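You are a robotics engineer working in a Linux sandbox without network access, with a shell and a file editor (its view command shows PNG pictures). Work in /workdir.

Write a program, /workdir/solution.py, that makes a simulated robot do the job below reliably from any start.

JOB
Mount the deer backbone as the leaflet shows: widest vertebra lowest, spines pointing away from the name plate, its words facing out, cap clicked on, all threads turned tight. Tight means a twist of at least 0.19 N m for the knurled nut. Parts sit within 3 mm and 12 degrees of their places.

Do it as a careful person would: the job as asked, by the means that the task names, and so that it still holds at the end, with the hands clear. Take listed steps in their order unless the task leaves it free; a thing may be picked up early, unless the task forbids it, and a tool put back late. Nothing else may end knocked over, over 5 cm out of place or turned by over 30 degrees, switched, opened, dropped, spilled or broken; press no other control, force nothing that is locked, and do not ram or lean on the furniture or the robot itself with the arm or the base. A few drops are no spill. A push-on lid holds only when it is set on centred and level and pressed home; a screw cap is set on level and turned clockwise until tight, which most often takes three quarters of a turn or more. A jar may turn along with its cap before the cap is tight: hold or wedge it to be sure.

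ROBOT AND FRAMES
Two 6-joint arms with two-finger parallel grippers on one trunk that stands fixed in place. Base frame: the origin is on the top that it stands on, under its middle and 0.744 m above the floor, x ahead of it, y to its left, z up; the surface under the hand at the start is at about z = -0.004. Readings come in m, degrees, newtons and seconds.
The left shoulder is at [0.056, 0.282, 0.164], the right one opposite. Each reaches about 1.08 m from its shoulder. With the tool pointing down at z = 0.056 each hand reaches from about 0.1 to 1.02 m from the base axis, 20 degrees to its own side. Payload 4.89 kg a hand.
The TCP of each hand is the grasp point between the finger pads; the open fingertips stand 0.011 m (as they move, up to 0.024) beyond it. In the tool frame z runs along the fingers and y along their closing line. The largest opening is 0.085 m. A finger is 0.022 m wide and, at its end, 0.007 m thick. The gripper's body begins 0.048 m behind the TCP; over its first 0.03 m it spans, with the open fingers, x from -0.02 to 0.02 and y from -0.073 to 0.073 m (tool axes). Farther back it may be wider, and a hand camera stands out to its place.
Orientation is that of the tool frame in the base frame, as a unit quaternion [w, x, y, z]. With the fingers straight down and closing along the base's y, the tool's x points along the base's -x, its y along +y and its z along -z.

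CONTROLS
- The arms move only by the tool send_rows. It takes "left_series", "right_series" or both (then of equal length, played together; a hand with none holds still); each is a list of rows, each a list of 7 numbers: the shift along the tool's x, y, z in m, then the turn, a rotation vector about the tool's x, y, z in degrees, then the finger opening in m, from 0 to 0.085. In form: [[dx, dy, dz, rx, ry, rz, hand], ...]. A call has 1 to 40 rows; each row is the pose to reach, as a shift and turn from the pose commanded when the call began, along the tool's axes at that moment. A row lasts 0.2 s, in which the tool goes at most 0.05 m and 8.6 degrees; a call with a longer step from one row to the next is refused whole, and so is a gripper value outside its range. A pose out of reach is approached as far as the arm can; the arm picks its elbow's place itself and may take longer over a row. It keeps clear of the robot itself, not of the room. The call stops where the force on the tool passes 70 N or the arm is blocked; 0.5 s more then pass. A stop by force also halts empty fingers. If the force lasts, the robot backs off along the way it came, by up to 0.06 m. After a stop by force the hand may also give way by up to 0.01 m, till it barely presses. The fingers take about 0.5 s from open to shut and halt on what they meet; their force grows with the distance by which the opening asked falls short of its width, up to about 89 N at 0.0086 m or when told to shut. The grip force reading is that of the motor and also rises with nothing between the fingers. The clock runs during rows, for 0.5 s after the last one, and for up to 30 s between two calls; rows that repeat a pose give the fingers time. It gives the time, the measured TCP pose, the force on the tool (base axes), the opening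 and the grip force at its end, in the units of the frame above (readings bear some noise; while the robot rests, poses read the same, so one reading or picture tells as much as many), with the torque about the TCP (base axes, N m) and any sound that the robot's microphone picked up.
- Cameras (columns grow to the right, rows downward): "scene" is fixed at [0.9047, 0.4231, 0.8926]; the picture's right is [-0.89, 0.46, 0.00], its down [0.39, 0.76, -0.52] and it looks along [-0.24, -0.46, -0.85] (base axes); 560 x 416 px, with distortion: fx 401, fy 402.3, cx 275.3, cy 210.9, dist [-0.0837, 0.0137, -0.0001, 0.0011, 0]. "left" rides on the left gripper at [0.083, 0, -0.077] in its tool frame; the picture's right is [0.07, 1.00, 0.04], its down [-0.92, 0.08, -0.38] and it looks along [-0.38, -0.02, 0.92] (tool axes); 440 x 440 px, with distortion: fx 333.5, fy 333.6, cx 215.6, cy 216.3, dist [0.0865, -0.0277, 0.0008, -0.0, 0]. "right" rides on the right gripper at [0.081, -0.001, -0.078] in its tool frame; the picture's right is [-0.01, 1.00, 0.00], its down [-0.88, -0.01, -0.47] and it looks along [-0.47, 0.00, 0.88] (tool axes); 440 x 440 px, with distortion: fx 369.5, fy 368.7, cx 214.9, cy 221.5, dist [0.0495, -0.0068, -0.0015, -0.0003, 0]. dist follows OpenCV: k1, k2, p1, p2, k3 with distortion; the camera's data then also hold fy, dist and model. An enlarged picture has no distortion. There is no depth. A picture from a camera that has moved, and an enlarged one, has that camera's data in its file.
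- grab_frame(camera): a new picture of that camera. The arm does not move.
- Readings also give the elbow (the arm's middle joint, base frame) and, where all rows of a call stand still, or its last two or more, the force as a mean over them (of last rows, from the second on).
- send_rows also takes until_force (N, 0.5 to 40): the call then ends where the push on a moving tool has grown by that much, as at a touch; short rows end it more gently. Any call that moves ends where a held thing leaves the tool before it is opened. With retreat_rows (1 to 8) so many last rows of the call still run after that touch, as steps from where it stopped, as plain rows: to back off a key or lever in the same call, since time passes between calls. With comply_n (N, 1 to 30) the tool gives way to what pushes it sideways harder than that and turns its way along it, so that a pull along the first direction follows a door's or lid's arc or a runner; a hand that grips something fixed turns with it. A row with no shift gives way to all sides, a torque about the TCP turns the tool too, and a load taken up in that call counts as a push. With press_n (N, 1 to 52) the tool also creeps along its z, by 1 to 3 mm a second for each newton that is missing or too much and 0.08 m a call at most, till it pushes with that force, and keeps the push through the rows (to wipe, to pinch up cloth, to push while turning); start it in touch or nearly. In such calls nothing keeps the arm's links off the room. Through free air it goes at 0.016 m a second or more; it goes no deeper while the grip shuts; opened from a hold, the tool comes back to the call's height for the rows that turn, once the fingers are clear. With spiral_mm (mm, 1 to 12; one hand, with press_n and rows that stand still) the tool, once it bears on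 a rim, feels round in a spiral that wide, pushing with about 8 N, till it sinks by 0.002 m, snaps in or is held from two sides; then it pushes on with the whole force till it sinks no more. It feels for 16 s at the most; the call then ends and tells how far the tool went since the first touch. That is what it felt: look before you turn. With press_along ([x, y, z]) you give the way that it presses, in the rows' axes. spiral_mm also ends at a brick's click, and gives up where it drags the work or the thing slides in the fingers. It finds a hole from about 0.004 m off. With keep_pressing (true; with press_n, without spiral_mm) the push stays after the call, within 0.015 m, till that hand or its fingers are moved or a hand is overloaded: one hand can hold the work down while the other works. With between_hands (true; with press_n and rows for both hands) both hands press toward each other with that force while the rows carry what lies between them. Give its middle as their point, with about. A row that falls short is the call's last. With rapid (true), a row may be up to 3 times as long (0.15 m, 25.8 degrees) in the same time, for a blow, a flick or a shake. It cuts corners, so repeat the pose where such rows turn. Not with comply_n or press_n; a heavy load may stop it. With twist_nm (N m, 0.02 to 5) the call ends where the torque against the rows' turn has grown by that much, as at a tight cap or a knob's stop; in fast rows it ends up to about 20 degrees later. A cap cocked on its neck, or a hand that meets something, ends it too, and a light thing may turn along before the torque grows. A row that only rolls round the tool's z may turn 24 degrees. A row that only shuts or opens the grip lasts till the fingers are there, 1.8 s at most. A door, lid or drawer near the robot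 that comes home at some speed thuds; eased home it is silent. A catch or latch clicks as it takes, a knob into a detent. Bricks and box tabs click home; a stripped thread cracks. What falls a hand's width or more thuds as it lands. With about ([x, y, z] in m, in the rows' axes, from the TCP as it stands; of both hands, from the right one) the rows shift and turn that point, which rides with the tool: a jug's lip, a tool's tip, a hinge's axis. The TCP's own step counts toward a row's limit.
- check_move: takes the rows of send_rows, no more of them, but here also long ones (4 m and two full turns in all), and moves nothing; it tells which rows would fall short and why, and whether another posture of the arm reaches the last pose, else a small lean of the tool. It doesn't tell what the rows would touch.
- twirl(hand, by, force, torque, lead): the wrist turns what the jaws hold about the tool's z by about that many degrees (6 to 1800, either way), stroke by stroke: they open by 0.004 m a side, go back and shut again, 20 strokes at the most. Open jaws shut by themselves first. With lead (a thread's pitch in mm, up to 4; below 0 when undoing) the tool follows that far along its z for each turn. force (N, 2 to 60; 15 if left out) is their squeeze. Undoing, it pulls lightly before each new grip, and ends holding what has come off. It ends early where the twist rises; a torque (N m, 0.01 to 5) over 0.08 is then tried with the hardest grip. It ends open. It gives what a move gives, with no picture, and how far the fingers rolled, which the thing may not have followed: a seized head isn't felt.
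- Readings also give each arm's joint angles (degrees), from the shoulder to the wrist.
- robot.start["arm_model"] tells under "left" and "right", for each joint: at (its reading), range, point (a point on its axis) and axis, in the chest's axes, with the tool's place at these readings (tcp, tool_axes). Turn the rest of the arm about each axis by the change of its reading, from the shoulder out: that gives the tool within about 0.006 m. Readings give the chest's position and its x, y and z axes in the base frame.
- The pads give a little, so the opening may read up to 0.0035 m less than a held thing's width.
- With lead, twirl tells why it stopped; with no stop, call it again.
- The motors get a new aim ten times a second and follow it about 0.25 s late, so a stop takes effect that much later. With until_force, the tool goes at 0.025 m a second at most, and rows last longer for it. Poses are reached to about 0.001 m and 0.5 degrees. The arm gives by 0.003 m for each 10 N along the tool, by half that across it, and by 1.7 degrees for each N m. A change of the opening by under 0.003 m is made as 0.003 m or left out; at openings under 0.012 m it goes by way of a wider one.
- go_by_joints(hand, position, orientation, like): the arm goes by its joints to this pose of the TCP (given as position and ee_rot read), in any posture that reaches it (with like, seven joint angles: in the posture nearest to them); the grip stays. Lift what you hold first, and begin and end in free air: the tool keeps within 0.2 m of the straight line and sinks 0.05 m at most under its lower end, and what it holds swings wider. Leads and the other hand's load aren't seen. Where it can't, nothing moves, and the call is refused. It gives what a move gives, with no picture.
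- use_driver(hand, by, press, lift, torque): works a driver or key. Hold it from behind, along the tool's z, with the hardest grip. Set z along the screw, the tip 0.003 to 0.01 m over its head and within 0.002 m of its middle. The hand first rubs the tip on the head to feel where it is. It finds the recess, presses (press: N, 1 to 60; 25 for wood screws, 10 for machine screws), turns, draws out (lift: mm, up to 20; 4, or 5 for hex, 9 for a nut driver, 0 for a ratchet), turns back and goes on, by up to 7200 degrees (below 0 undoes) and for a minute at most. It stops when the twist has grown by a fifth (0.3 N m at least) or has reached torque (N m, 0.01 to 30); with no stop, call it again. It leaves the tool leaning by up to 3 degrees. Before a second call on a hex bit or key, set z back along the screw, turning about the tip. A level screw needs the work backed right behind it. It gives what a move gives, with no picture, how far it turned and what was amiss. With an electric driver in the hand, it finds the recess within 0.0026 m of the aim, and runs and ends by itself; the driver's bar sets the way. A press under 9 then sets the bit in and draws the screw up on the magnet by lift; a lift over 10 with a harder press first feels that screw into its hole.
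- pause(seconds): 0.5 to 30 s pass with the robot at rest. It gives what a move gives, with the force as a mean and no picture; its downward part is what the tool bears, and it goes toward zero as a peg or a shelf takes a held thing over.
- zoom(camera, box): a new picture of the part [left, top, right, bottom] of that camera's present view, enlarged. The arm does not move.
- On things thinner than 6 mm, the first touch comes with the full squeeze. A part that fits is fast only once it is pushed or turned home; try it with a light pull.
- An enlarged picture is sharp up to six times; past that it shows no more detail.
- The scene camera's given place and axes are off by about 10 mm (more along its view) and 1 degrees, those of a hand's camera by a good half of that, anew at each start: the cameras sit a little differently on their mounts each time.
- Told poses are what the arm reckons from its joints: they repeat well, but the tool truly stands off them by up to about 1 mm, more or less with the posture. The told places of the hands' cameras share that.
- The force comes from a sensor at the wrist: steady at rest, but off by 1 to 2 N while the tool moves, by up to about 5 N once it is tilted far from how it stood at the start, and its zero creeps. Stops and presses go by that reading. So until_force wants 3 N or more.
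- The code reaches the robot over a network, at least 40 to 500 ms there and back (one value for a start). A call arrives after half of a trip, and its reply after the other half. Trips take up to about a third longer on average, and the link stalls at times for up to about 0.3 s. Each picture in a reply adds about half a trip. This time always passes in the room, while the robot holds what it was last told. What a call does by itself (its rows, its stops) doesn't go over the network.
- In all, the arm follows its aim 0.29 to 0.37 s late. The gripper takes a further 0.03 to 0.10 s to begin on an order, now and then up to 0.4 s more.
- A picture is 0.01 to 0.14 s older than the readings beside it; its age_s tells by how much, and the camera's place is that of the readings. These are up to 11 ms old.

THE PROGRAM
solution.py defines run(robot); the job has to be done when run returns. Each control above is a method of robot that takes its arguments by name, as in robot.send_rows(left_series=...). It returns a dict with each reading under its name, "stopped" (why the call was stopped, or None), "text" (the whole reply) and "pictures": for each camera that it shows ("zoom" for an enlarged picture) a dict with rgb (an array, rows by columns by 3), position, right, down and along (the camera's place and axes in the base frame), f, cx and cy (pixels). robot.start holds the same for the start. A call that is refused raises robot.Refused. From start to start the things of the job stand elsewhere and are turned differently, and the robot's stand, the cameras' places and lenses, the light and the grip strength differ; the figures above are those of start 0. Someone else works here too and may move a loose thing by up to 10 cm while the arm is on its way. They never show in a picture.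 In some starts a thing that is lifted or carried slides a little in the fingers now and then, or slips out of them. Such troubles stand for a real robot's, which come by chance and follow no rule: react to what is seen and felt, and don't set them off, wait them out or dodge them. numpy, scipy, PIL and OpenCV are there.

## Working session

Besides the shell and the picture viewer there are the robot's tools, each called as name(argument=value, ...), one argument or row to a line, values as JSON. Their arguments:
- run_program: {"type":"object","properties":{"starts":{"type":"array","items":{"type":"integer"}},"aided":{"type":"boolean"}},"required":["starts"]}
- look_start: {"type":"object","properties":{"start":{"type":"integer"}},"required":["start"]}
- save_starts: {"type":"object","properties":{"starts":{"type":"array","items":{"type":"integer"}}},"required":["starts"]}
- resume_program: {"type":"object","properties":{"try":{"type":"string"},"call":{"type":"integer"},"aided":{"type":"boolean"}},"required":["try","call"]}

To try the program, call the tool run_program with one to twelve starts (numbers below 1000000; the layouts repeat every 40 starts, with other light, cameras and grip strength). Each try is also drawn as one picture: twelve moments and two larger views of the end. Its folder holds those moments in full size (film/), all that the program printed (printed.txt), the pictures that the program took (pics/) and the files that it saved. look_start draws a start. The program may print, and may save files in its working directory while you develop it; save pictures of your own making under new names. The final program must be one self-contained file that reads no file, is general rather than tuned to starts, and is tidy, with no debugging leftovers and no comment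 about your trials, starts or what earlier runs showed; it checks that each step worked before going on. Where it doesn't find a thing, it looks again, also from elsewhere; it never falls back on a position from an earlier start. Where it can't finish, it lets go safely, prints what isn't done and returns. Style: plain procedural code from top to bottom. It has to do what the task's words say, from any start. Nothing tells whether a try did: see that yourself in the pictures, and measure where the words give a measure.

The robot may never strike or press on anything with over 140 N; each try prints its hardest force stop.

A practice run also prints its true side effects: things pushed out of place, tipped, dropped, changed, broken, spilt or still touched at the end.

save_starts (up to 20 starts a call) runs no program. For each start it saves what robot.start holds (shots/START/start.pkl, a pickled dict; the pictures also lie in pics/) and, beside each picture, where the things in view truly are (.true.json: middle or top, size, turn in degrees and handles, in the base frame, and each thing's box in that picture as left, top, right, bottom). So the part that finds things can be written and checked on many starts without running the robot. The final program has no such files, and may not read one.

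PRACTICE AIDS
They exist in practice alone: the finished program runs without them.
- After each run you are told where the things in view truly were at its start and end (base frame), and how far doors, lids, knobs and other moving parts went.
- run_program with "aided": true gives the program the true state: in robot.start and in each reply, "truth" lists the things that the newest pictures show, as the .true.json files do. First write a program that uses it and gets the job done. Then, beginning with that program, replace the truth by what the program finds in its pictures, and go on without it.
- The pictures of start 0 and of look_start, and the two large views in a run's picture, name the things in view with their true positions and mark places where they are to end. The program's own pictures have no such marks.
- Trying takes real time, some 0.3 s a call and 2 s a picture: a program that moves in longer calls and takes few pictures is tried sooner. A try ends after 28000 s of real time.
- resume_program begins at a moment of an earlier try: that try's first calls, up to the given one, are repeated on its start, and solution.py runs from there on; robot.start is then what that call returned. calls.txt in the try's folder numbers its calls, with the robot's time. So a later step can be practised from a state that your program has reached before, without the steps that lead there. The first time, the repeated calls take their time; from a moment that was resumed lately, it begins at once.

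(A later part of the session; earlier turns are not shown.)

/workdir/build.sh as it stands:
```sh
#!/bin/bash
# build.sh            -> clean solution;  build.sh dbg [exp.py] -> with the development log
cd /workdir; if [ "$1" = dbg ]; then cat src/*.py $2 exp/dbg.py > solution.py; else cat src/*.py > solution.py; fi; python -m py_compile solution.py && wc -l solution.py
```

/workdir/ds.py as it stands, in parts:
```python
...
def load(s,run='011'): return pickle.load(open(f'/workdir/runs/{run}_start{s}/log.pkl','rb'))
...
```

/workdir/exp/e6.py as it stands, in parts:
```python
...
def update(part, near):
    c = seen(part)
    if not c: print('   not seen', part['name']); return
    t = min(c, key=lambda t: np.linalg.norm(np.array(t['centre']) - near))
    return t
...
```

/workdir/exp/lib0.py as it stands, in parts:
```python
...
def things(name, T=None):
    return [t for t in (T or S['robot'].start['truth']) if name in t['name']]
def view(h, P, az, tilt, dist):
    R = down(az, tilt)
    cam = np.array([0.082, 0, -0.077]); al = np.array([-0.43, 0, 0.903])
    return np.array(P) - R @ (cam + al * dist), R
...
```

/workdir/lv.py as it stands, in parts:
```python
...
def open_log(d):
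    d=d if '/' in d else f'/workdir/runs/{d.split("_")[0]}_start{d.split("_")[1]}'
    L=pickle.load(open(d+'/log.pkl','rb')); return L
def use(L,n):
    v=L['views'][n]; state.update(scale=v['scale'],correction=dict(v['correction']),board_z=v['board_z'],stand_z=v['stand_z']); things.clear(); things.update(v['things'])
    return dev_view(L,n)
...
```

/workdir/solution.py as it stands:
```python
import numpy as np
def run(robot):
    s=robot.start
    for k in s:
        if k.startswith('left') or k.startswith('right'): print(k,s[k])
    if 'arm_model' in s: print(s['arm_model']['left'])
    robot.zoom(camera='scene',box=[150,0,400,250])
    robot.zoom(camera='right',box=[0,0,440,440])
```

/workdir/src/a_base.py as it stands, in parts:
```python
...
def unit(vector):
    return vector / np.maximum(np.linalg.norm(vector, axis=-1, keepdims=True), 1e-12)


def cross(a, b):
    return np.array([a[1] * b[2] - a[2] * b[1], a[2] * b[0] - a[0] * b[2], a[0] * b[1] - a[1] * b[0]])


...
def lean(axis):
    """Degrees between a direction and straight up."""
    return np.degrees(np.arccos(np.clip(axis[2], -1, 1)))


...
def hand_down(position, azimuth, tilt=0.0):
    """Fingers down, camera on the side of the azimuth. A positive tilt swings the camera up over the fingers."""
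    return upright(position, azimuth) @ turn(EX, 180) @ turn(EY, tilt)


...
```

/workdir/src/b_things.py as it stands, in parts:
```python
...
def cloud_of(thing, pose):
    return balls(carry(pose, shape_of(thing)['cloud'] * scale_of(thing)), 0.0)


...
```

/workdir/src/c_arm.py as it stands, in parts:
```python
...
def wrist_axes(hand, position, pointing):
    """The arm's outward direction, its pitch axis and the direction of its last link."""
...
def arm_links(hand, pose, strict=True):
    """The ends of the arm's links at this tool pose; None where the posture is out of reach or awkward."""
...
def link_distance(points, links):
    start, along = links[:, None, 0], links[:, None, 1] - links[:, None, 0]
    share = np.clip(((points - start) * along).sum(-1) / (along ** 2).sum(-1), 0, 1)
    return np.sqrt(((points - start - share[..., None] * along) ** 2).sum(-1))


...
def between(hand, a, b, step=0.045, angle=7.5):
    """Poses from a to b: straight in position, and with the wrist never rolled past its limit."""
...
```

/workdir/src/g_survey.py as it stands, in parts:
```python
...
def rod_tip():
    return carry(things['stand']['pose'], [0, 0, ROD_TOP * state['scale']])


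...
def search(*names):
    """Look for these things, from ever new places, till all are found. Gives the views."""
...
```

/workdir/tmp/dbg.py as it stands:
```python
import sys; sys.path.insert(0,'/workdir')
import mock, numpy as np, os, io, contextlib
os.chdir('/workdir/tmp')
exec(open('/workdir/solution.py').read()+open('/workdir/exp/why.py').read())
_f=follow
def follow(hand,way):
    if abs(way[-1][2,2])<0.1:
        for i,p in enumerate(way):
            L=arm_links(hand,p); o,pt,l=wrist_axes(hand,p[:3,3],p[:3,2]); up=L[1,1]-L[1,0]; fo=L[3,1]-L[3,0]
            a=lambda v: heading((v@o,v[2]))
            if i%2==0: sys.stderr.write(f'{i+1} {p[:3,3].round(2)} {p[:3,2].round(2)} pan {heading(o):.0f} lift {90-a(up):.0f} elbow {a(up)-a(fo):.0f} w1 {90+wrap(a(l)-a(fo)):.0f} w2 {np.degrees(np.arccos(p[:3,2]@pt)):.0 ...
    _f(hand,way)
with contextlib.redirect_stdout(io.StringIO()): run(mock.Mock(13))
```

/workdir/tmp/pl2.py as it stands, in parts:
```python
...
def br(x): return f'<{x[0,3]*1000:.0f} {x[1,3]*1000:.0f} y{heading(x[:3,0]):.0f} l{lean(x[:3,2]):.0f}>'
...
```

```bash
cd /workdir && ./build.sh dbg >/dev/null; ls runs/025_start27/pics runs/025_start27/film | head -20; python - <<'EOF'
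import cv2,glob,numpy as np
F=sorted(glob.glob('/workdir/runs/025_start27/pics/*zoom*.png'))
I=[cv2.resize(cv2.imread(f),(660,660)) for f in F]
cv2.imwrite('/workdir/tmp/m.png',np.hstack(I))
EOF
```

```text
runs/025_start27/film:
00_0s.png
01_28s.png
02_49s.png
03_69s.png
04_97s.png
05_129s.png
06_171s.png
07_218s.png
08_276s.png
09_325s.png
10_401s.png
11_497s.png

runs/025_start27/pics:
276_zoom.json
276_zoom.png
277_zoom.json
277_zoom.png
```

View /workdir/tmp/m.png

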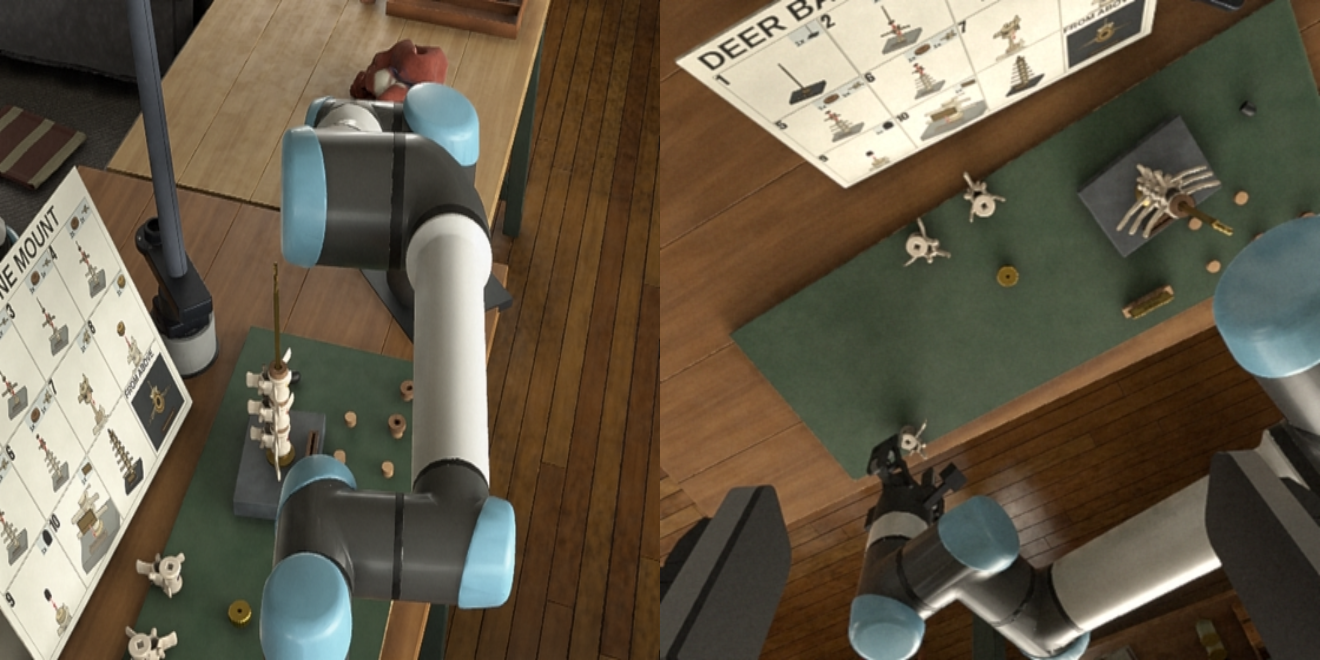

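```bash
cd /workdir && export OMP_NUM_THREADS=1 && grep -B2 "leant" runs/017_start48/log.txt runs/019_start48/log.txt | sed 's/  */ /g' | cut -c1-170; cat > tmp/lean.py <<'EOF'
exec(open('/workdir/tmp/pl2.py').read().split("if __name__=='__main__':\n  rng")[0])
import re
for run in ('017_48','019_48','024_27','024_28'):
    d=f'/workdir/runs/{run[:3]}_start{run[4:]}'; L=open_log(run); n=0
    for ln in open(d+'/log.txt'):
        m=re.findall(r'view(\d+)|fit [a-z 0-9]* \[(?:\d+, )*(\d+)\]',ln)
        if m: n=max(n,*[int(a or b) for a,b in m])
        if 'leant' in ln:
            h,x,y,z,yaw,l=re.search(r'\. ([lr]) .*?<(\S+) (\S+) (\S+) y(\S+) l(\S+)>',ln).groups(); hand={'l':'left','r':'right'}[h]
            use(L,max(n,3)); state.update({k:L['fixed'][k] for k in ('shoulder','mount','lens')})
            for sg in (1,-1) if float(l)<178 else (1,):
                p=hand_down(np.array([x,y,z],float)*MM,float(yaw),sg*(180-float(l))); links=arm_links(hand,p,False)
                print(run,ln.split()[1],re.search(r'up to (\d+ N)',ln).group(1),sg,*[f"{name} {((link_distance(cloud_of(things[name],things[name]['pose'])[:,:3],links).min(1)-LINK_RADII)*1000).round()}" for name in ('stand','leaflet') if things[name]['pose'] is not None])
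EOF
python tmp/lean.py
```

```text
runs/017_start48/log.txt- 388.8 c156 set_aside right cap {pose=<0.0 20.8 13.9 y90.0 l125.0> width=0.0137 gap=0.0267 cost=3.1500 final=True}
runs/017_start48/log.txt- 390.8 c157 . r 3 <288.7 215.9 82.8 y-29.7 l145.1> g8.7/13.7 G 20.6 F [-0.7, -0.8, 0.8] Q 0.07 
runs/017_start48/log.txt: 394.2 c158 . r 12 {'until_force': 4} <288.6 217.6 39.3 y-29.9 l145.0> g8.7/13.7 G 20.9 F [-0.4, -0.9, 0.5] Q 0.07 {'the right forearm leant on s
runs/017_start48/log.txt: 395.7 c159 . r 32 {'until_force': 3} <288.3 217.7 38.9 y-29.8 l145.1> g8.7/13.7 G 20.2 F [-0.2, -0.9, 0.6] Q 0.05 stopped in row 3 (right hand):
--
runs/019_start48/log.txt- 342.6 c197 . l 5 <177.1 113.5 664.2 y152.8 l179.8> g85.0/85.1 G 0.0 F [0.4, 0.2, 0.1] Q 0.0 
runs/019_start48/log.txt- 344.0 c198 . r 3 <288.6 214.9 83.2 y-30.2 l145.1> g8.7/13.7 G 20.4 F [-0.3, -0.8, -0.1] Q 0.06 
runs/019_start48/log.txt: 347.7 c199 . r 12 {'until_force': 4} <288.3 216.0 39.8 y-30.3 l145.2> g8.7/13.7 G 19.7 F [0.3, -0.9, 0.2] Q 0.03 stopped in row 12 (right hand):
runs/019_start48/log.txt: 348.9 c200 . r 1 <289.0 215.1 40.0 y-29.8 l145.2> g26.7/27.2 G 0.0 F [-0.3, -0.9, 0.5] Q 0.06 {'the right forearm leant on something, up to 9 N'
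017_48 c158 25 N 1 stand [425. 333. 291.  16.  32. 136. 114.] leaflet [122. 105. 164. 143. 235. 234. 288.]
017_48 c158 25 N -1 stand [395. 306. 311. 132.  16.   4.  86.] leaflet [122.  59. 191. 191. 230. 215. 259.]
017_48 c159 42 N 1 stand [425. 333. 291.  16.  31. 136. 114.] leaflet [122. 105. 164. 143. 235. 234. 288.]
017_48 c159 42 N -1 stand [395. 306. 311. 132.  15.   4.  86.] leaflet [122.  59. 191. 191. 230. 215. 259.]
019_48 c199 32 N 1 stand [420. 334. 293.  16.  31. 136. 116.] leaflet [122. 106. 165. 144. 235. 234. 287.]
019_48 c199 32 N -1 stand [399. 308. 313. 132.  14.   3.  84.] leaflet [122.  60. 193. 191. 229. 213. 258.]
019_48 c200 9 N 1 stand [420. 334. 294.  14.  29. 135. 115.] leaflet [122. 106. 166. 143. 233. 231. 286.]
019_48 c200 9 N -1 stand [399. 307. 313. 133.  15.   4.  84.] leaflet [122.  59. 193. 191. 230. 214. 258.]
024_27 c233 15 N 1 stand [275.  41.  47. 178. 362. 342. 409.] leaflet [319. 267. 324. 451. 417. 412. 398.]
024_27 c234 79 N 1 stand [273.  44.  51. 182. 363. 344. 409.] leaflet [318. 268. 327. 454. 422. 417. 403.]
024_27 c261 12 N 1 stand [282.  36.  39. 158. 335. 315. 381.] leaflet [325. 260. 306. 434. 357. 353. 334.]
024_27 c263 14 N 1 stand [282.  36.  39. 158. 335. 315. 381.] leaflet [325. 260. 305. 434. 357. 353. 334.]
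024_27 c264 14 N 1 stand [282.  47.  51. 164. 340. 320. 401.] leaflet [325. 264. 311. 439. 385. 381. 360.]
024_28 c5 4 N 1 leaflet [ 24.  24. 303. 308. 349. 342. 308.]
```

```bash
cd /workdir && export OMP_NUM_THREADS=1 && python - <<'EOF'
s=open('tmp/lean.py').read()
i=s.index("                print(run")
s=s[:i]+'''                out,pitch,link=wrist_axes(hand,p[:3,3],p[:3,2]); inw=-SIDE[hand]*pitch
                if things['stand']['pose'] is not None and sg==1:
                    o,ax=(links[2,0],unit(links[1,1]-links[1,0])) if run=='024_27' else (links[3,1],unit(links[3,1]-links[3,0]))
                    d=rod_tip()-o; print(run,ln.split()[1],re.search(r'up to (\\d+ N)',ln).group(1),'inward %.0f along %.0f across %.0f'%tuple(1000*np.array([d@inw,d@ax,d@cross(ax,inw)])))
'''
open('tmp/lean2.py','w').write(s)
EOF
python tmp/lean2.py; grep " \. r " runs/024_start28/log.txt | head -3 | cut -c1-120; cat > tmp/t.py <<'EOF'
exec(open('/workdir/tmp/pl2.py').read().split("if __name__=='__main__':\n  rng")[0])
L=open_log('024_28'); use(L,40); state.update({k:L['fixed'][k] for k in ('shoulder','mount','lens')})
lf=things['leaflet']; print(br(lf['pose']),br(lf['home']) if 'home' in lf else ''); c=cloud_of(lf,lf['pose'])[:,:3]
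a=L['views'][1]['tool']; b=hand_down([.3887,-.4251,.3837],-105)
for p in [a]+between('right',a,b):
    links=arm_links('right',p,False); out,pitch,link=wrist_axes('right',p[:3,3],p[:3,2]); d=c-links[0,0]; ax=d@pitch; rad=np.linalg.norm(d-ax[:,None]*pitch,axis=1)
    print(br(p),((link_distance(c,links).min(1)-LINK_RADII)*1000).round()[:2],[(k,round(rad[ax<k].min()*1000)) for k in (0.14,0.17,0.2,0.21,0.22,0.25)])
EOF
python tmp/t.py
```

```text
017_48 c158 25 N inward -42 along -49 across -46
017_48 c159 42 N inward -42 along -49 across -45
019_48 c199 32 N inward -42 along -48 across -46
019_48 c200 9 N inward -41 along -46 across -44
024_27 c233 15 N inward 214 along -38 across 63
024_27 c234 79 N inward 217 along -40 across 64
024_27 c261 12 N inward 191 along -28 across 76
024_27 c263 14 N inward 191 along -28 across 76
024_27 c264 14 N inward 191 along -31 across 89
    7.5 c3       . r 15  <450.4 -349.4 564.3 y-75.0 l179.7> g85.0/85.3 G 0.0 F [-0.5, 0.2, -0.5] Q -0.01   
   10.2 c5       . r 6  <388.7 -425.1 383.7 y-105.0 l179.8> g85.0/85.3 G 0.1 F [-0.2, -0.4, 0.2] Q 0.01   {'the right up
   45.2 c30      . r 8  <359.9 -286.4 663.9 y-79.9 l180.0> g85.0/85.3 G 0.1 F [0.0, -0.2, -0.1] Q 0.0   
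<317 -119 y89 l0> 
<450 -349 y-75 l180> [56. 36.] [(0.14, 121), (0.17, 116), (0.2, 112), (0.21, 111), (0.22, 108), (0.25, 106)]
<438 -365 y-81 l180> [50. 36.] [(0.14, 116), (0.17, 109), (0.2, 107), (0.21, 102), (0.22, 101), (0.25, 96)]
<426 -380 y-86 l180> [44. 34.] [(0.14, 110), (0.17, 103), (0.2, 98), (0.21, 93), (0.22, 91), (0.25, 85)]
<413 -395 y-92 l180> [38. 32.] [(0.14, 103), (0.17, 98), (0.2, 88), (0.21, 88), (0.22, 83), (0.25, 79)]
<401 -410 y-99 l180> [31. 28.] [(0.14, 100), (0.17, 90), (0.2, 82), (0.21, 78), (0.22, 72), (0.25, 67)]
<389 -425 y-105 l180> [24. 24.] [(0.14, 100), (0.17, 81), (0.2, 73), (0.21, 67), (0.22, 67), (0.25, 54)]
```

```bash
cd /workdir && export OMP_NUM_THREADS=1 && cat > tmp/lean3.py <<'EOF'
exec(open('/workdir/tmp/pl2.py').read().split("if __name__=='__main__':\n  rng")[0])
import re
for f in sorted(glob.glob('/workdir/runs/02[034]*/log.pkl')+glob.glob('/workdir/runs/01[689]*/log.pkl')):
    L=pickle.load(open(f,'rb')); n=0; best={}
    state.update({k:L['fixed'][k] for k in ('shoulder','mount','lens')})
    P=[(v['n'],v['hand'],v['tool']) for v in L['views']]
    for ln in open(f[:-3]+'txt'):
        m=re.findall(r'view(\d+)|fit [a-z 0-9]* \[(?:\d+, )*(\d+)\]',ln)
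        if m: n=max(n,*[int(a or b) for a,b in m])
        m=re.search(r' \. ([lr]) .*?<(\S+) (\S+) (\S+) y(\S+) l(\S+)>',ln)
        if m and float(m.group(6))>178:
            h,x,y,z,yaw,l=m.groups(); P.append((n+1,{'l':'left','r':'right'}[h],hand_down(np.array([x,y,z],float)*MM,float(yaw))))
    for n,hand,p in P:
        v=L['views'][min(max(n,2),len(L['views'])-1)]; state['scale']=v['scale']
        links=arm_links(hand,p,False); inw=unit(links[0,1]-links[0,0])
        new=np.array([[links[0,0],links[0,0]+0.19*inw],[links[2,0],links[2,0]+0.195*inw],[links[4,0]-0.025*inw,links[4,1]]])
        for name in ('stand','leaflet'):
            t=v['things'][name]
            if t['pose'] is not None:
                d=link_distance(cloud_of(t,t['pose'])[:,:3],new).min(1)*1000; best[name]=np.minimum(best.get(name,999),d)
    print(f.split('/')[3],*[f'{k} {v.round()}' for k,v in best.items()],end=' | ' )
    if f.split('/')[3][-1] in '13579': print()
EOF
timeout 500 python tmp/lean3.py
```

```text
Traceback (most recent call last):
  File "/workdir/tmp/lean3.py", line 5, in <module>
    state.update({k:L['fixed'][k] for k in ('shoulder','mount','lens')})
                    ~^^^^^^^^^
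KeyError: 'fixed'
```

```bash
cd /workdir && cat src/c_arm.py && cat tmp/lean3.py && cat tmp/lean2.py
```

```text
# ---------------------------------------------------------------- the arms' shape

UPPER_ARM, FOREARM, WRIST_LINK, WRIST_OFFSET, TOOL_LENGTH = 0.425, 0.392, 0.1, 0.134, 0.242
LINK_RADII = np.array([0.062, 0.056, 0.056, 0.046, 0.046, 0.046, 0.043])
ROLL_LIMIT = 171.0
WIDE_OPEN = 0.085
PALM = 0.048  # behind the TCP
GIVE = 0.5 * MM  # per newton
WAITING_PLACES = list(itertools.product((0, 25, -20, 50, -45, 75), (0.5, 0.22)))  # swing and height


def fingertip(gap):
    """How far the fingertips stand beyond the TCP at this opening."""
    return np.sqrt(0.057 ** 2 - (gap / 2 - 0.006) ** 2) - 0.033


def wrist_axes(hand, position, pointing):
    """The arm's outward direction, its pitch axis and the direction of its last link."""
    reach = position - TOOL_LENGTH * pointing - state['shoulder'][hand]
    swing = np.arctan2(reach[1], reach[0]) + SIDE[hand] * np.arcsin(min(1, WRIST_OFFSET / np.hypot(*reach[:2])))
    outward = np.array([np.cos(swing), np.sin(swing), 0])
    pitch = np.array([-outward[1], outward[0], 0])
    return outward, pitch, unit(cross(pointing, pitch))


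def wrist_roll(hand, pose):
    link = wrist_axes(hand, pose[:3, 3], pose[:3, 2])[2]
    return np.degrees(np.arctan2(link @ pose[:3, 1], -link @ pose[:3, 0]))


def rolled_pose(hand, position, pointing, roll):
    link = wrist_axes(hand, position, pointing)[2]
    return frame(np.column_stack([-link, cross(link, pointing), pointing]), position) @ turn(EZ, roll)


def arm_links(hand, pose, strict=True):
    """The ends of the arm's links at this tool pose; None where the posture is out of reach or awkward."""
    position, pointing = pose[:3, 3], pose[:3, 2]
    outward, pitch, link = wrist_axes(hand, position, pointing)
    base, inward = state['shoulder'][hand], -SIDE[hand] * pitch
    wrist = position - TOOL_LENGTH * pointing
    knuckle = wrist - WRIST_LINK * link
    out, up = (knuckle - base) @ outward, knuckle[2] - base[2]
    span = np.hypot(out, up)
    rise = np.arctan2(up, out) + np.arccos(min(1, (UPPER_ARM ** 2 + span ** 2 - FOREARM ** 2) / (2 * UPPER_ARM * span)))
    elbow = base + UPPER_ARM * (np.cos(rise) * outward + np.sin(rise) * EZ)
    forearm_end = knuckle - WRIST_OFFSET * inward
    fore = forearm_end - elbow
    bend = wrap(heading((link @ outward, link[2])) - heading((fore @ outward, fore[2])))
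    if strict and (not 0.17 < span < 0.8 or abs(pointing @ pitch) > 0.93 or not -125 < bend < 165
                   or (wrist - base) @ outward < 0.2 or abs(wrist_roll(hand, pose)) > ROLL_LIMIT):
        return None
    return np.array([[base, base + 0.14 * inward], [base + 0.138 * inward, elbow + 0.138 * inward],
                     [elbow, elbow + 0.14 * inward], [elbow, forearm_end], [forearm_end, knuckle],
                     [knuckle - 0.02 * link, wrist], [wrist - 0.02 * pointing, position - 0.125 * pointing]])


def hand_boxes(gap):
    """The gripper as boxes in the tool frame: low corner and high corner."""
    tip, half = fingertip(gap), gap / 2
    finger = np.array([[[-0.011, half, tip - 0.02], [0.011, half + 0.0075, tip]],
                       [[-0.011, half, tip - 0.04], [0.011, half + 0.015, tip - 0.018]],
                       [[-0.02, half, tip - 0.07], [0.02, half + 0.034, tip - 0.035]],
                       [[-0.02, half, -0.085], [0.02, max(0.066, half + 0.032), tip - 0.055]]])
    mirrored = finger.copy()
    mirrored[:, :, 1] = -finger[:, ::-1, 1]
    body = [[[-0.02, -0.04, -0.09], [0.02, 0.04, -PALM]], [[-0.062, -0.03, -0.135], [0.04, 0.03, -0.078]],
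            [[0.04, -0.02, -0.125], [0.112, 0.02, -0.066]]]
    return np.concatenate([finger, mirrored, body])


def box_corners(boxes):
    return np.array([[box[i, 0], box[j, 1], box[k, 2]] for box in boxes for i in (0, 1) for j in (0, 1) for k in (0, 1)])


def box_distance(points, boxes):
    outside = np.maximum(np.maximum(boxes[:, None, 0] - points, points - boxes[:, None, 1]), 0)
    return np.sqrt((outside ** 2).sum(-1))


def link_distance(points, links):
    start, along = links[:, None, 0], links[:, None, 1] - links[:, None, 0]
    share = np.clip(((points - start) * along).sum(-1) / (along ** 2).sum(-1), 0, 1)
    return np.sqrt(((points - start - share[..., None] * along) ** 2).sum(-1))


def link_cloud(hand, pose):
    return np.vstack([balls(line(a, b, 0.02), radius) for (a, b), radius in zip(arm_links(hand, pose, False), LINK_RADII)])


def arm_cloud(hand, pose):
    return np.vstack([link_cloud(hand, pose), balls(carry(pose, box_corners(hand_boxes(WIDE_OPEN))), 0.012)])


def obstacles(*but):
    """A cloud of the things, but for those named, and of the robot's mast and the feet of its arms."""
    fixed = [balls(line([0, 0, 0], [0, 0, 0.06], 0.03), 0.056), balls(line([-0.005, 0, 0.1], [-0.165, 0, 0.8], 0.02), 0.025)]
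    for shoulder in state['shoulder'].values():
        foot = shoulder * [1, 1, 0]
        fixed += [balls(line(foot, shoulder, 0.03), 0.075), balls(foot + rectangle(0.13, 0.13, 0), 0.022)]
    return np.vstack(fixed + [cloud_of(thing, thing['pose']) for thing in placed(*but)])


def clearance(hand, pose, gap, cloud, load=None):
    """Free room round the fingers at this pose. The bulkier parts of the robot count as nearer than they are.

    The upper arm counts only where it all but touches a thing, since the leaflet may stand right before a shoulder.
    """
    links = arm_links(hand, pose)
    if links is None:
        return -1.0
    points, radii = cloud[:, :3], cloud[:, 3]
    high = points[:, 2] + radii > min(0.08, links[2:, :, 2].min() - 0.09)
    rooms = link_distance(points[high], links) - LINK_RADII[:, None] - radii[high] - 0.008
    graze = rooms[:2, (radii[high] == 0) | (points[high, 2] > 0.3)].min(initial=1)
    boxes = hand_boxes(gap)
    margins = np.array([0, 0, 0.002, 0.004] * 2 + [0.004] * 3)
    corners = carry(pose, box_corners(boxes[margins > 0]))
    room = min(rooms[2:].min(initial=1), graze if graze < 0 else 1,
               (link_distance(corners, links[:4]) - LINK_RADII[:4, None]).min() - 0.01,
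               corners[:, 2].min() - state['board_z'] - 0.005,
               (links[3:, :, 2] - LINK_RADII[3:, None]).min() - state['board_z'] - 0.02)
    if load is not None:
        boxes, margins = np.concatenate([boxes, [load]]), np.r_[margins, 0]
    local = carry(inverse(pose), points)
    near = (np.abs(local - [0.025, 0, -0.04]) - radii[:, None]).max(1) < 0.13
    return min(room, (box_distance(local[near], boxes) - margins[:, None] - radii[near]).min(initial=1))


# ---------------------------------------------------------------- moving

def call(name, **arguments):
    try:
        reply = getattr(state['robot'], name)(**arguments)
    except state['robot'].Refused as refusal:
        raise Trouble(f'the robot refused a call: {refusal}')
    state['read'].update({key: value for key, value in reply.items() if key.startswith(HANDS)})
    state['heard'] += str(reply.get('heard') or '')
    return reply


def tool(hand):
    w, x, y, z = state['read'][hand + '_ee_rot']
    return frame(Rotation.from_quat([x, y, z, w]).as_matrix(), state['read'][hand + '_position'])


def opening(hand):
    return state['read'][hand + '_finger_gap']


def force(hand):
    return np.array(state['read'][hand + '_wrist_force'])


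def between(hand, a, b, step=0.045, angle=7.5):
    """Poses from a to b: straight in position, and with the wrist never rolled past its limit."""
    rolls = wrist_roll(hand, a), wrist_roll(hand, b)
    count = int(np.ceil(max(apart(a, b)[0] / step, apart(a, b)[1] / angle, 1)))
    for _ in range(6):
        poses = [rolled_pose(hand, a[:3, 3] * (1 - s) + b[:3, 3] * s, unit(a[:3, 2] * (1 - s) + b[:3, 2] * s),
                             rolls[0] * (1 - s) + rolls[1] * s) for s in np.arange(count + 1) / count]
        cosine = min((np.sum(p[:3, :3] * q[:3, :3]) - 1) / 2 for p, q in zip(poses, poses[1:]))
        sharpest = np.degrees(np.arccos(np.clip(cosine, -1, 1)))
        if sharpest < angle + 0.8:
            return poses[1:]
        count = min(int(np.ceil(count * sharpest / angle)), 120)
    return None


def play(hand, poses, **options):
    """Send the tool through these poses, one row each. Ends at the first stop."""
    while True:
        back = inverse(state['aim'][hand])
        rows = []
        for pose in poses[:40]:
            rotation = turn_vector(back @ pose)
            if rows and np.linalg.norm(rotation) > 165:
                break
            rows.append([*map(float, (back @ pose)[:3, 3]), *map(float, rotation), float(state['gap'][hand])])
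        reply = call('send_rows', **{hand + '_series': rows}, **options)
        goal, poses = poses[len(rows) - 1], poses[len(rows):]
        miss, (distance, angle) = inverse(goal) @ tool(hand), apart(goal, tool(hand))
        state['aim'][hand] = tool(hand)
        if reply['stopped']:
            return reply
        if distance > 0.008 + GIVE * np.linalg.norm(force(hand)) or angle > 5:
            raise Trouble('the arm fell short of its goal')
        state['aim'][hand] = goal @ shift(*miss[:3, 3] / 2) @ turn(turn_vector(miss), 0.5)
        if not poses:
            return reply


def slide(hand, goal, step=0.045, **options):
    """Move straight to the goal, without a search for a free way."""
    poses = between(hand, state['aim'][hand], goal, step)
    if poses is None:
        raise Trouble('the wrist cannot follow a straight move')
    return play(hand, poses, **options)


def pinpoint(hand, goal, tolerance=0.8 * MM):
    """Move straight to the goal and make up for what the arm falls short of it."""
    slide(hand, goal, 0.008)
    for _ in range(5):
        miss = goal[:3, 3] - tool(hand)[:3, 3]
        if not tolerance < np.linalg.norm(miss[:2]) < 4 * MM:
            break
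        slide(hand, shift(*0.7 * miss[:2]) @ state['aim'][hand])


def exits(hand, pose, height, thorough):
    """Ways out of a pose, each a list of stations. One of them rises to the given height."""
    roll, foot = wrist_roll(hand, pose), state['shoulder'][hand][:2]

    def raised(z, reach=0.78, pointing=pose[:3, 2], start=pose):
        outward = start[:2, 3] - foot
        place = foot + unit(outward) * min(reach, np.linalg.norm(outward))
        return rolled_pose(hand, np.r_[place, max(z, start[2, 3])], pointing, roll)

    top, back = state['board_z'] + 0.33, pose @ shift(z=-0.08)
    drawn_in = raised(top + 0.08, 0.4, -EZ)
    ways = [[], [raised(height, 1)], [raised(top)], [raised(top + 0.08, 0.72)], [raised(top, pointing=-EZ)], [drawn_in],
            [raised(top), drawn_in], [back, raised(top, start=back)], [back, raised(top, pointing=-EZ, start=back)]]
    for offset in ring(0.1, 0.06, 6) if thorough else ():
        sidestep = raised(0, pointing=-EZ, start=shift(*offset) @ pose)
        ways += [[sidestep], [sidestep, raised(top, pointing=-EZ, start=sidestep)]]
    return ways


def swept(hand, a, b):
    """Stations from a to b that lead the wrist round the shoulder instead of across it."""
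    ends = [(carry(pose, -TOOL_LENGTH * EZ) - state['shoulder'][hand]) * [1, 1, 0] for pose in (a, b)]
    swing = heading(ends[1]) - heading(ends[0])
    if abs(swing) < 35:
        return [a, b]
    pointing = unit(a[:3, 2] + b[:3, 2])
    wrist = carry(turn(EZ, swing / 2), unit(ends[0])) * np.linalg.norm(ends, axis=1).mean() + state['shoulder'][hand]
    position = np.r_[(wrist + TOOL_LENGTH * pointing)[:2], (a[2, 3] + b[2, 3]) / 2]
    midway = rolled_pose(hand, position, pointing, (wrist_roll(hand, a) + wrist_roll(hand, b)) / 2)
    return swept(hand, a, midway) + swept(hand, midway, b)[1:]


def free_ways(hand, goal, cloud, thorough=False):
    """Ways to the goal that keep clear of the cloud, the shortest first. Each is a list of poses."""
    start, load = state['aim'][hand], state['load'][hand]
    gap = max(state['gap'][hand], min(WIDE_OPEN, opening(hand)))
    ends = [clearance(hand, pose, gap, cloud, load) for pose in (start, goal)]

    def free(stations):
        for a, b in itertools.pairwise(stations):
            for pose in between(hand, a, b, 0.02, 8) or [None]:
                if pose is None or clearance(hand, pose, gap, cloud, load) < min(0.02, *(
                        room - 0.002 + (0.1 if room > -1 else 10) * np.linalg.norm(pose[:2, 3] - end[:2, 3])
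                        for room, end in zip(ends, (start, goal)))):
                    return False
        return True

    outs, ins = ([[end] + way for way in exits(hand, end, height, thorough) if free([end] + way)]
                 for end, height in ((start, goal[2, 3]), (goal, start[2, 3])))
    for out, way_in in sorted(itertools.product(outs, ins), key=lambda pair: sum(
            effort(hand, b, a) + 0.1 for a, b in itertools.pairwise(pair[0] + pair[1][::-1]))):
        crossing = swept(hand, out[-1], way_in[-1])
        if free(crossing):
            legs = [between(hand, a, b) for a, b in itertools.pairwise(out + crossing[1:-1] + way_in[::-1])]
            if all(legs):
                yield [pose for leg in legs for pose in leg]


def effort(hand, goal, start=None):
    """About how many rows it takes to get to the goal."""
    start = state['aim'][hand] if start is None else start
    distance, angle = apart(start, goal)
    return max(distance / 0.045, angle / 7.5, abs(wrist_roll(hand, goal) - wrist_roll(hand, start)) / 7.5)


def follow(hand, way):
    reply = play(hand, way + way[-1:])
    if reply['stopped']:
        raise Trouble(reply['stopped'])


def waiting_pose(hand, swing, height, roll=0.0):
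    """The arm drawn in, swung out to its own side by so many degrees, with the hand this high over the shoulder."""
    offset = carry(turn(EZ, SIDE[hand] * swing), [0.3, -SIDE[hand] * WRIST_OFFSET, height])
    return rolled_pose(hand, state['shoulder'][hand] + offset, -EZ, roll)


def waiting_places(hand, poses, cloud, least=0.03, roll=0.0):
    """Where this arm can wait, clear of the cloud, while the other takes these poses: the room left, and the pose."""
    coming = np.vstack([arm_cloud(OTHER[hand], pose) for pose in poses])
    for swing, height in WAITING_PLACES:
        place = waiting_pose(hand, swing, height, roll)
        room = cloud_distance(arm_cloud(hand, place), coming)
        if room > least and (own_room := clearance(hand, place, WIDE_OPEN, cloud)) > -4 * MM:
            yield min(room, 0.09 if own_room > 0 else least), place


def withdraw(hand, places):
    """Take the arm, past the other, to the first of these places that it can reach. Tells whether there was one."""
    for place in places:
        if effort(hand, place) < 0.5:
            return True
        for way in free_ways(hand, place, np.vstack([obstacles(), arm_cloud(OTHER[hand], tool(OTHER[hand]))])):
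            follow(hand, way)
            return True
    return False


def make_way(hand, poses, cloud):
    """Take this arm to a waiting place that leaves the other room for these poses. Tells whether there was one."""
    roll = np.clip(wrist_roll(hand, tool(hand)), -100, 100)
    places = list(waiting_places(hand, poses, cloud, roll=roll)) or list(waiting_places(hand, poses, cloud))
    return withdraw(hand, [place for _, place in sorted(places, key=lambda entry: 0.001 * effort(hand, entry[1]) - entry[0])])


def stand_back():
    """Take both arms up and away from everything, the lower one first."""
    for hand in sorted(HANDS, key=lambda hand: tool(hand)[2, 3]) * 2:
        cloud = np.vstack([arm_cloud(OTHER[hand], tool(OTHER[hand]))] + [cloud_of(thing, thing['pose']) for thing in placed()])
        places = [waiting_pose(hand, swing, height) for swing, height in WAITING_PLACES]
        rooms = [min(0.05, cloud_distance(arm_cloud(hand, place), cloud)) for place in places]
        withdraw(hand, [places[number] for number in np.argsort(np.negative(rooms), kind='stable') if rooms[number] > 0.015])
    state['clear'] = all(tool(hand)[2, 3] > state['board_z'] + 0.35 for hand in HANDS)


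def go(hand, goal, onward, cloud, may_withdraw=True):
    """Move to the goal, with the other arm clear of the way, the onward poses and the cloud. Tells whether it could."""
    other = OTHER[hand]
    _, place = max(waiting_places(other, [goal, *onward], cloud), key=lambda entry: entry[0], default=(0, None))
    if place is None:
        return False
    for way in itertools.islice(free_ways(hand, goal, obstacles()), 4):
        if make_way(other, [tool(hand), *way[::-2], *onward], cloud):
            follow(hand, way)
            return True
    way = next(free_ways(hand, goal, np.vstack([obstacles(), arm_cloud(other, place)]), True), None)
    if way and withdraw(other, [place]):
        follow(hand, way)
        return True
    return may_withdraw and make_way(hand, [tool(other), place], obstacles()) and go(hand, goal, onward, cloud, False)


def travel(hand, goals, room=0.001):
    """Go to the first of the goals that is free and can be reached. Tells whether there was one."""
    cloud = obstacles()
    free = (goal for goal in goals if clearance(hand, goal, state['gap'][hand], cloud, state['load'][hand]) > room)
    return any(go(hand, goal, [shift(z=-0.06) @ goal], cloud) for goal in itertools.islice(free, 5))


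def travel_to(hand, goal):
    if not travel(hand, [goal]):
        raise Trouble('there is no free way for the arm')


def set_gap(hand, gap):
    state['gap'][hand] = float(np.clip(gap, 0, WIDE_OPEN))
    return play(hand, [state['aim'][hand]])


def roll_by(hand, degrees, **options):
    """Roll the tool about its own axis."""
    count, before = max(1, int(np.ceil(abs(degrees) / 24))), wrist_roll(hand, tool(hand))
    rows = [[0, 0, 0, 0, 0, float(degrees * min(k + 1, count) / count), state['gap'][hand]] for k in range(count + 2)]
    reply = call('send_rows', **{hand + '_series': rows}, **options)
    state['aim'][hand] = state['aim'][hand] @ turn(EZ, wrist_roll(hand, tool(hand)) - before if reply['stopped'] else degrees)
    return reply


exec(open('/workdir/tmp/pl2.py').read().split("if __name__=='__main__':\n  rng")[0])
import re
for f in sorted(glob.glob('/workdir/runs/02[034]*/log.pkl')+glob.glob('/workdir/runs/01[689]*/log.pkl')):
    L=pickle.load(open(f,'rb')); n=0; best={}
    state.update({k:L['fixed'][k] for k in ('shoulder','mount','lens')})
    P=[(v['n'],v['hand'],v['tool']) for v in L['views']]
    for ln in open(f[:-3]+'txt'):
        m=re.findall(r'view(\d+)|fit [a-z 0-9]* \[(?:\d+, )*(\d+)\]',ln)
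        if m: n=max(n,*[int(a or b) for a,b in m])
        m=re.search(r' \. ([lr]) .*?<(\S+) (\S+) (\S+) y(\S+) l(\S+)>',ln)
        if m and float(m.group(6))>178:
            h,x,y,z,yaw,l=m.groups(); P.append((n+1,{'l':'left','r':'right'}[h],hand_down(np.array([x,y,z],float)*MM,float(yaw))))
    for n,hand,p in P:
        v=L['views'][min(max(n,2),len(L['views'])-1)]; state['scale']=v['scale']
        links=arm_links(hand,p,False); inw=unit(links[0,1]-links[0,0])
        new=np.array([[links[0,0],links[0,0]+0.19*inw],[links[2,0],links[2,0]+0.195*inw],[links[4,0]-0.025*inw,links[4,1]]])
        for name in ('stand','leaflet'):
            t=v['things'][name]
            if t['pose'] is not None:
                d=link_distance(cloud_of(t,t['pose'])[:,:3],new).min(1)*1000; best[name]=np.minimum(best.get(name,999),d)
    print(f.split('/')[3],*[f'{k} {v.round()}' for k,v in best.items()],end=' | ' )
    if f.split('/')[3][-1] in '13579': print()
exec(open('/workdir/tmp/pl2.py').read().split("if __name__=='__main__':\n  rng")[0])
import re
for run in ('017_48','019_48','024_27','024_28'):
    d=f'/workdir/runs/{run[:3]}_start{run[4:]}'; L=open_log(run); n=0
    for ln in open(d+'/log.txt'):
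        m=re.findall(r'view(\d+)|fit [a-z 0-9]* \[(?:\d+, )*(\d+)\]',ln)
        if m: n=max(n,*[int(a or b) for a,b in m])
        if 'leant' in ln:
            h,x,y,z,yaw,l=re.search(r'\. ([lr]) .*?<(\S+) (\S+) (\S+) y(\S+) l(\S+)>',ln).groups(); hand={'l':'left','r':'right'}[h]
            use(L,max(n,3)); state.update({k:L['fixed'][k] for k in ('shoulder','mount','lens')})
            for sg in (1,-1) if float(l)<178 else (1,):
                p=hand_down(np.array([x,y,z],float)*MM,float(yaw),sg*(180-float(l))); links=arm_links(hand,p,False)
                out,pitch,link=wrist_axes(hand,p[:3,3],p[:3,2]); inw=-SIDE[hand]*pitch
                if things['stand']['pose'] is not None and sg==1:
                    o,ax=(links[2,0],unit(links[1,1]-links[1,0])) if run=='024_27' else (links[3,1],unit(links[3,1]-links[3,0]))
                    d=rod_tip()-o; print(run,ln.split()[1],re.search(r'up to (\d+ N)',ln).group(1),'inward %.0f along %.0f across %.0f'%tuple(1000*np.array([d@inw,d@ax,d@cross(ax,inw)])))
```

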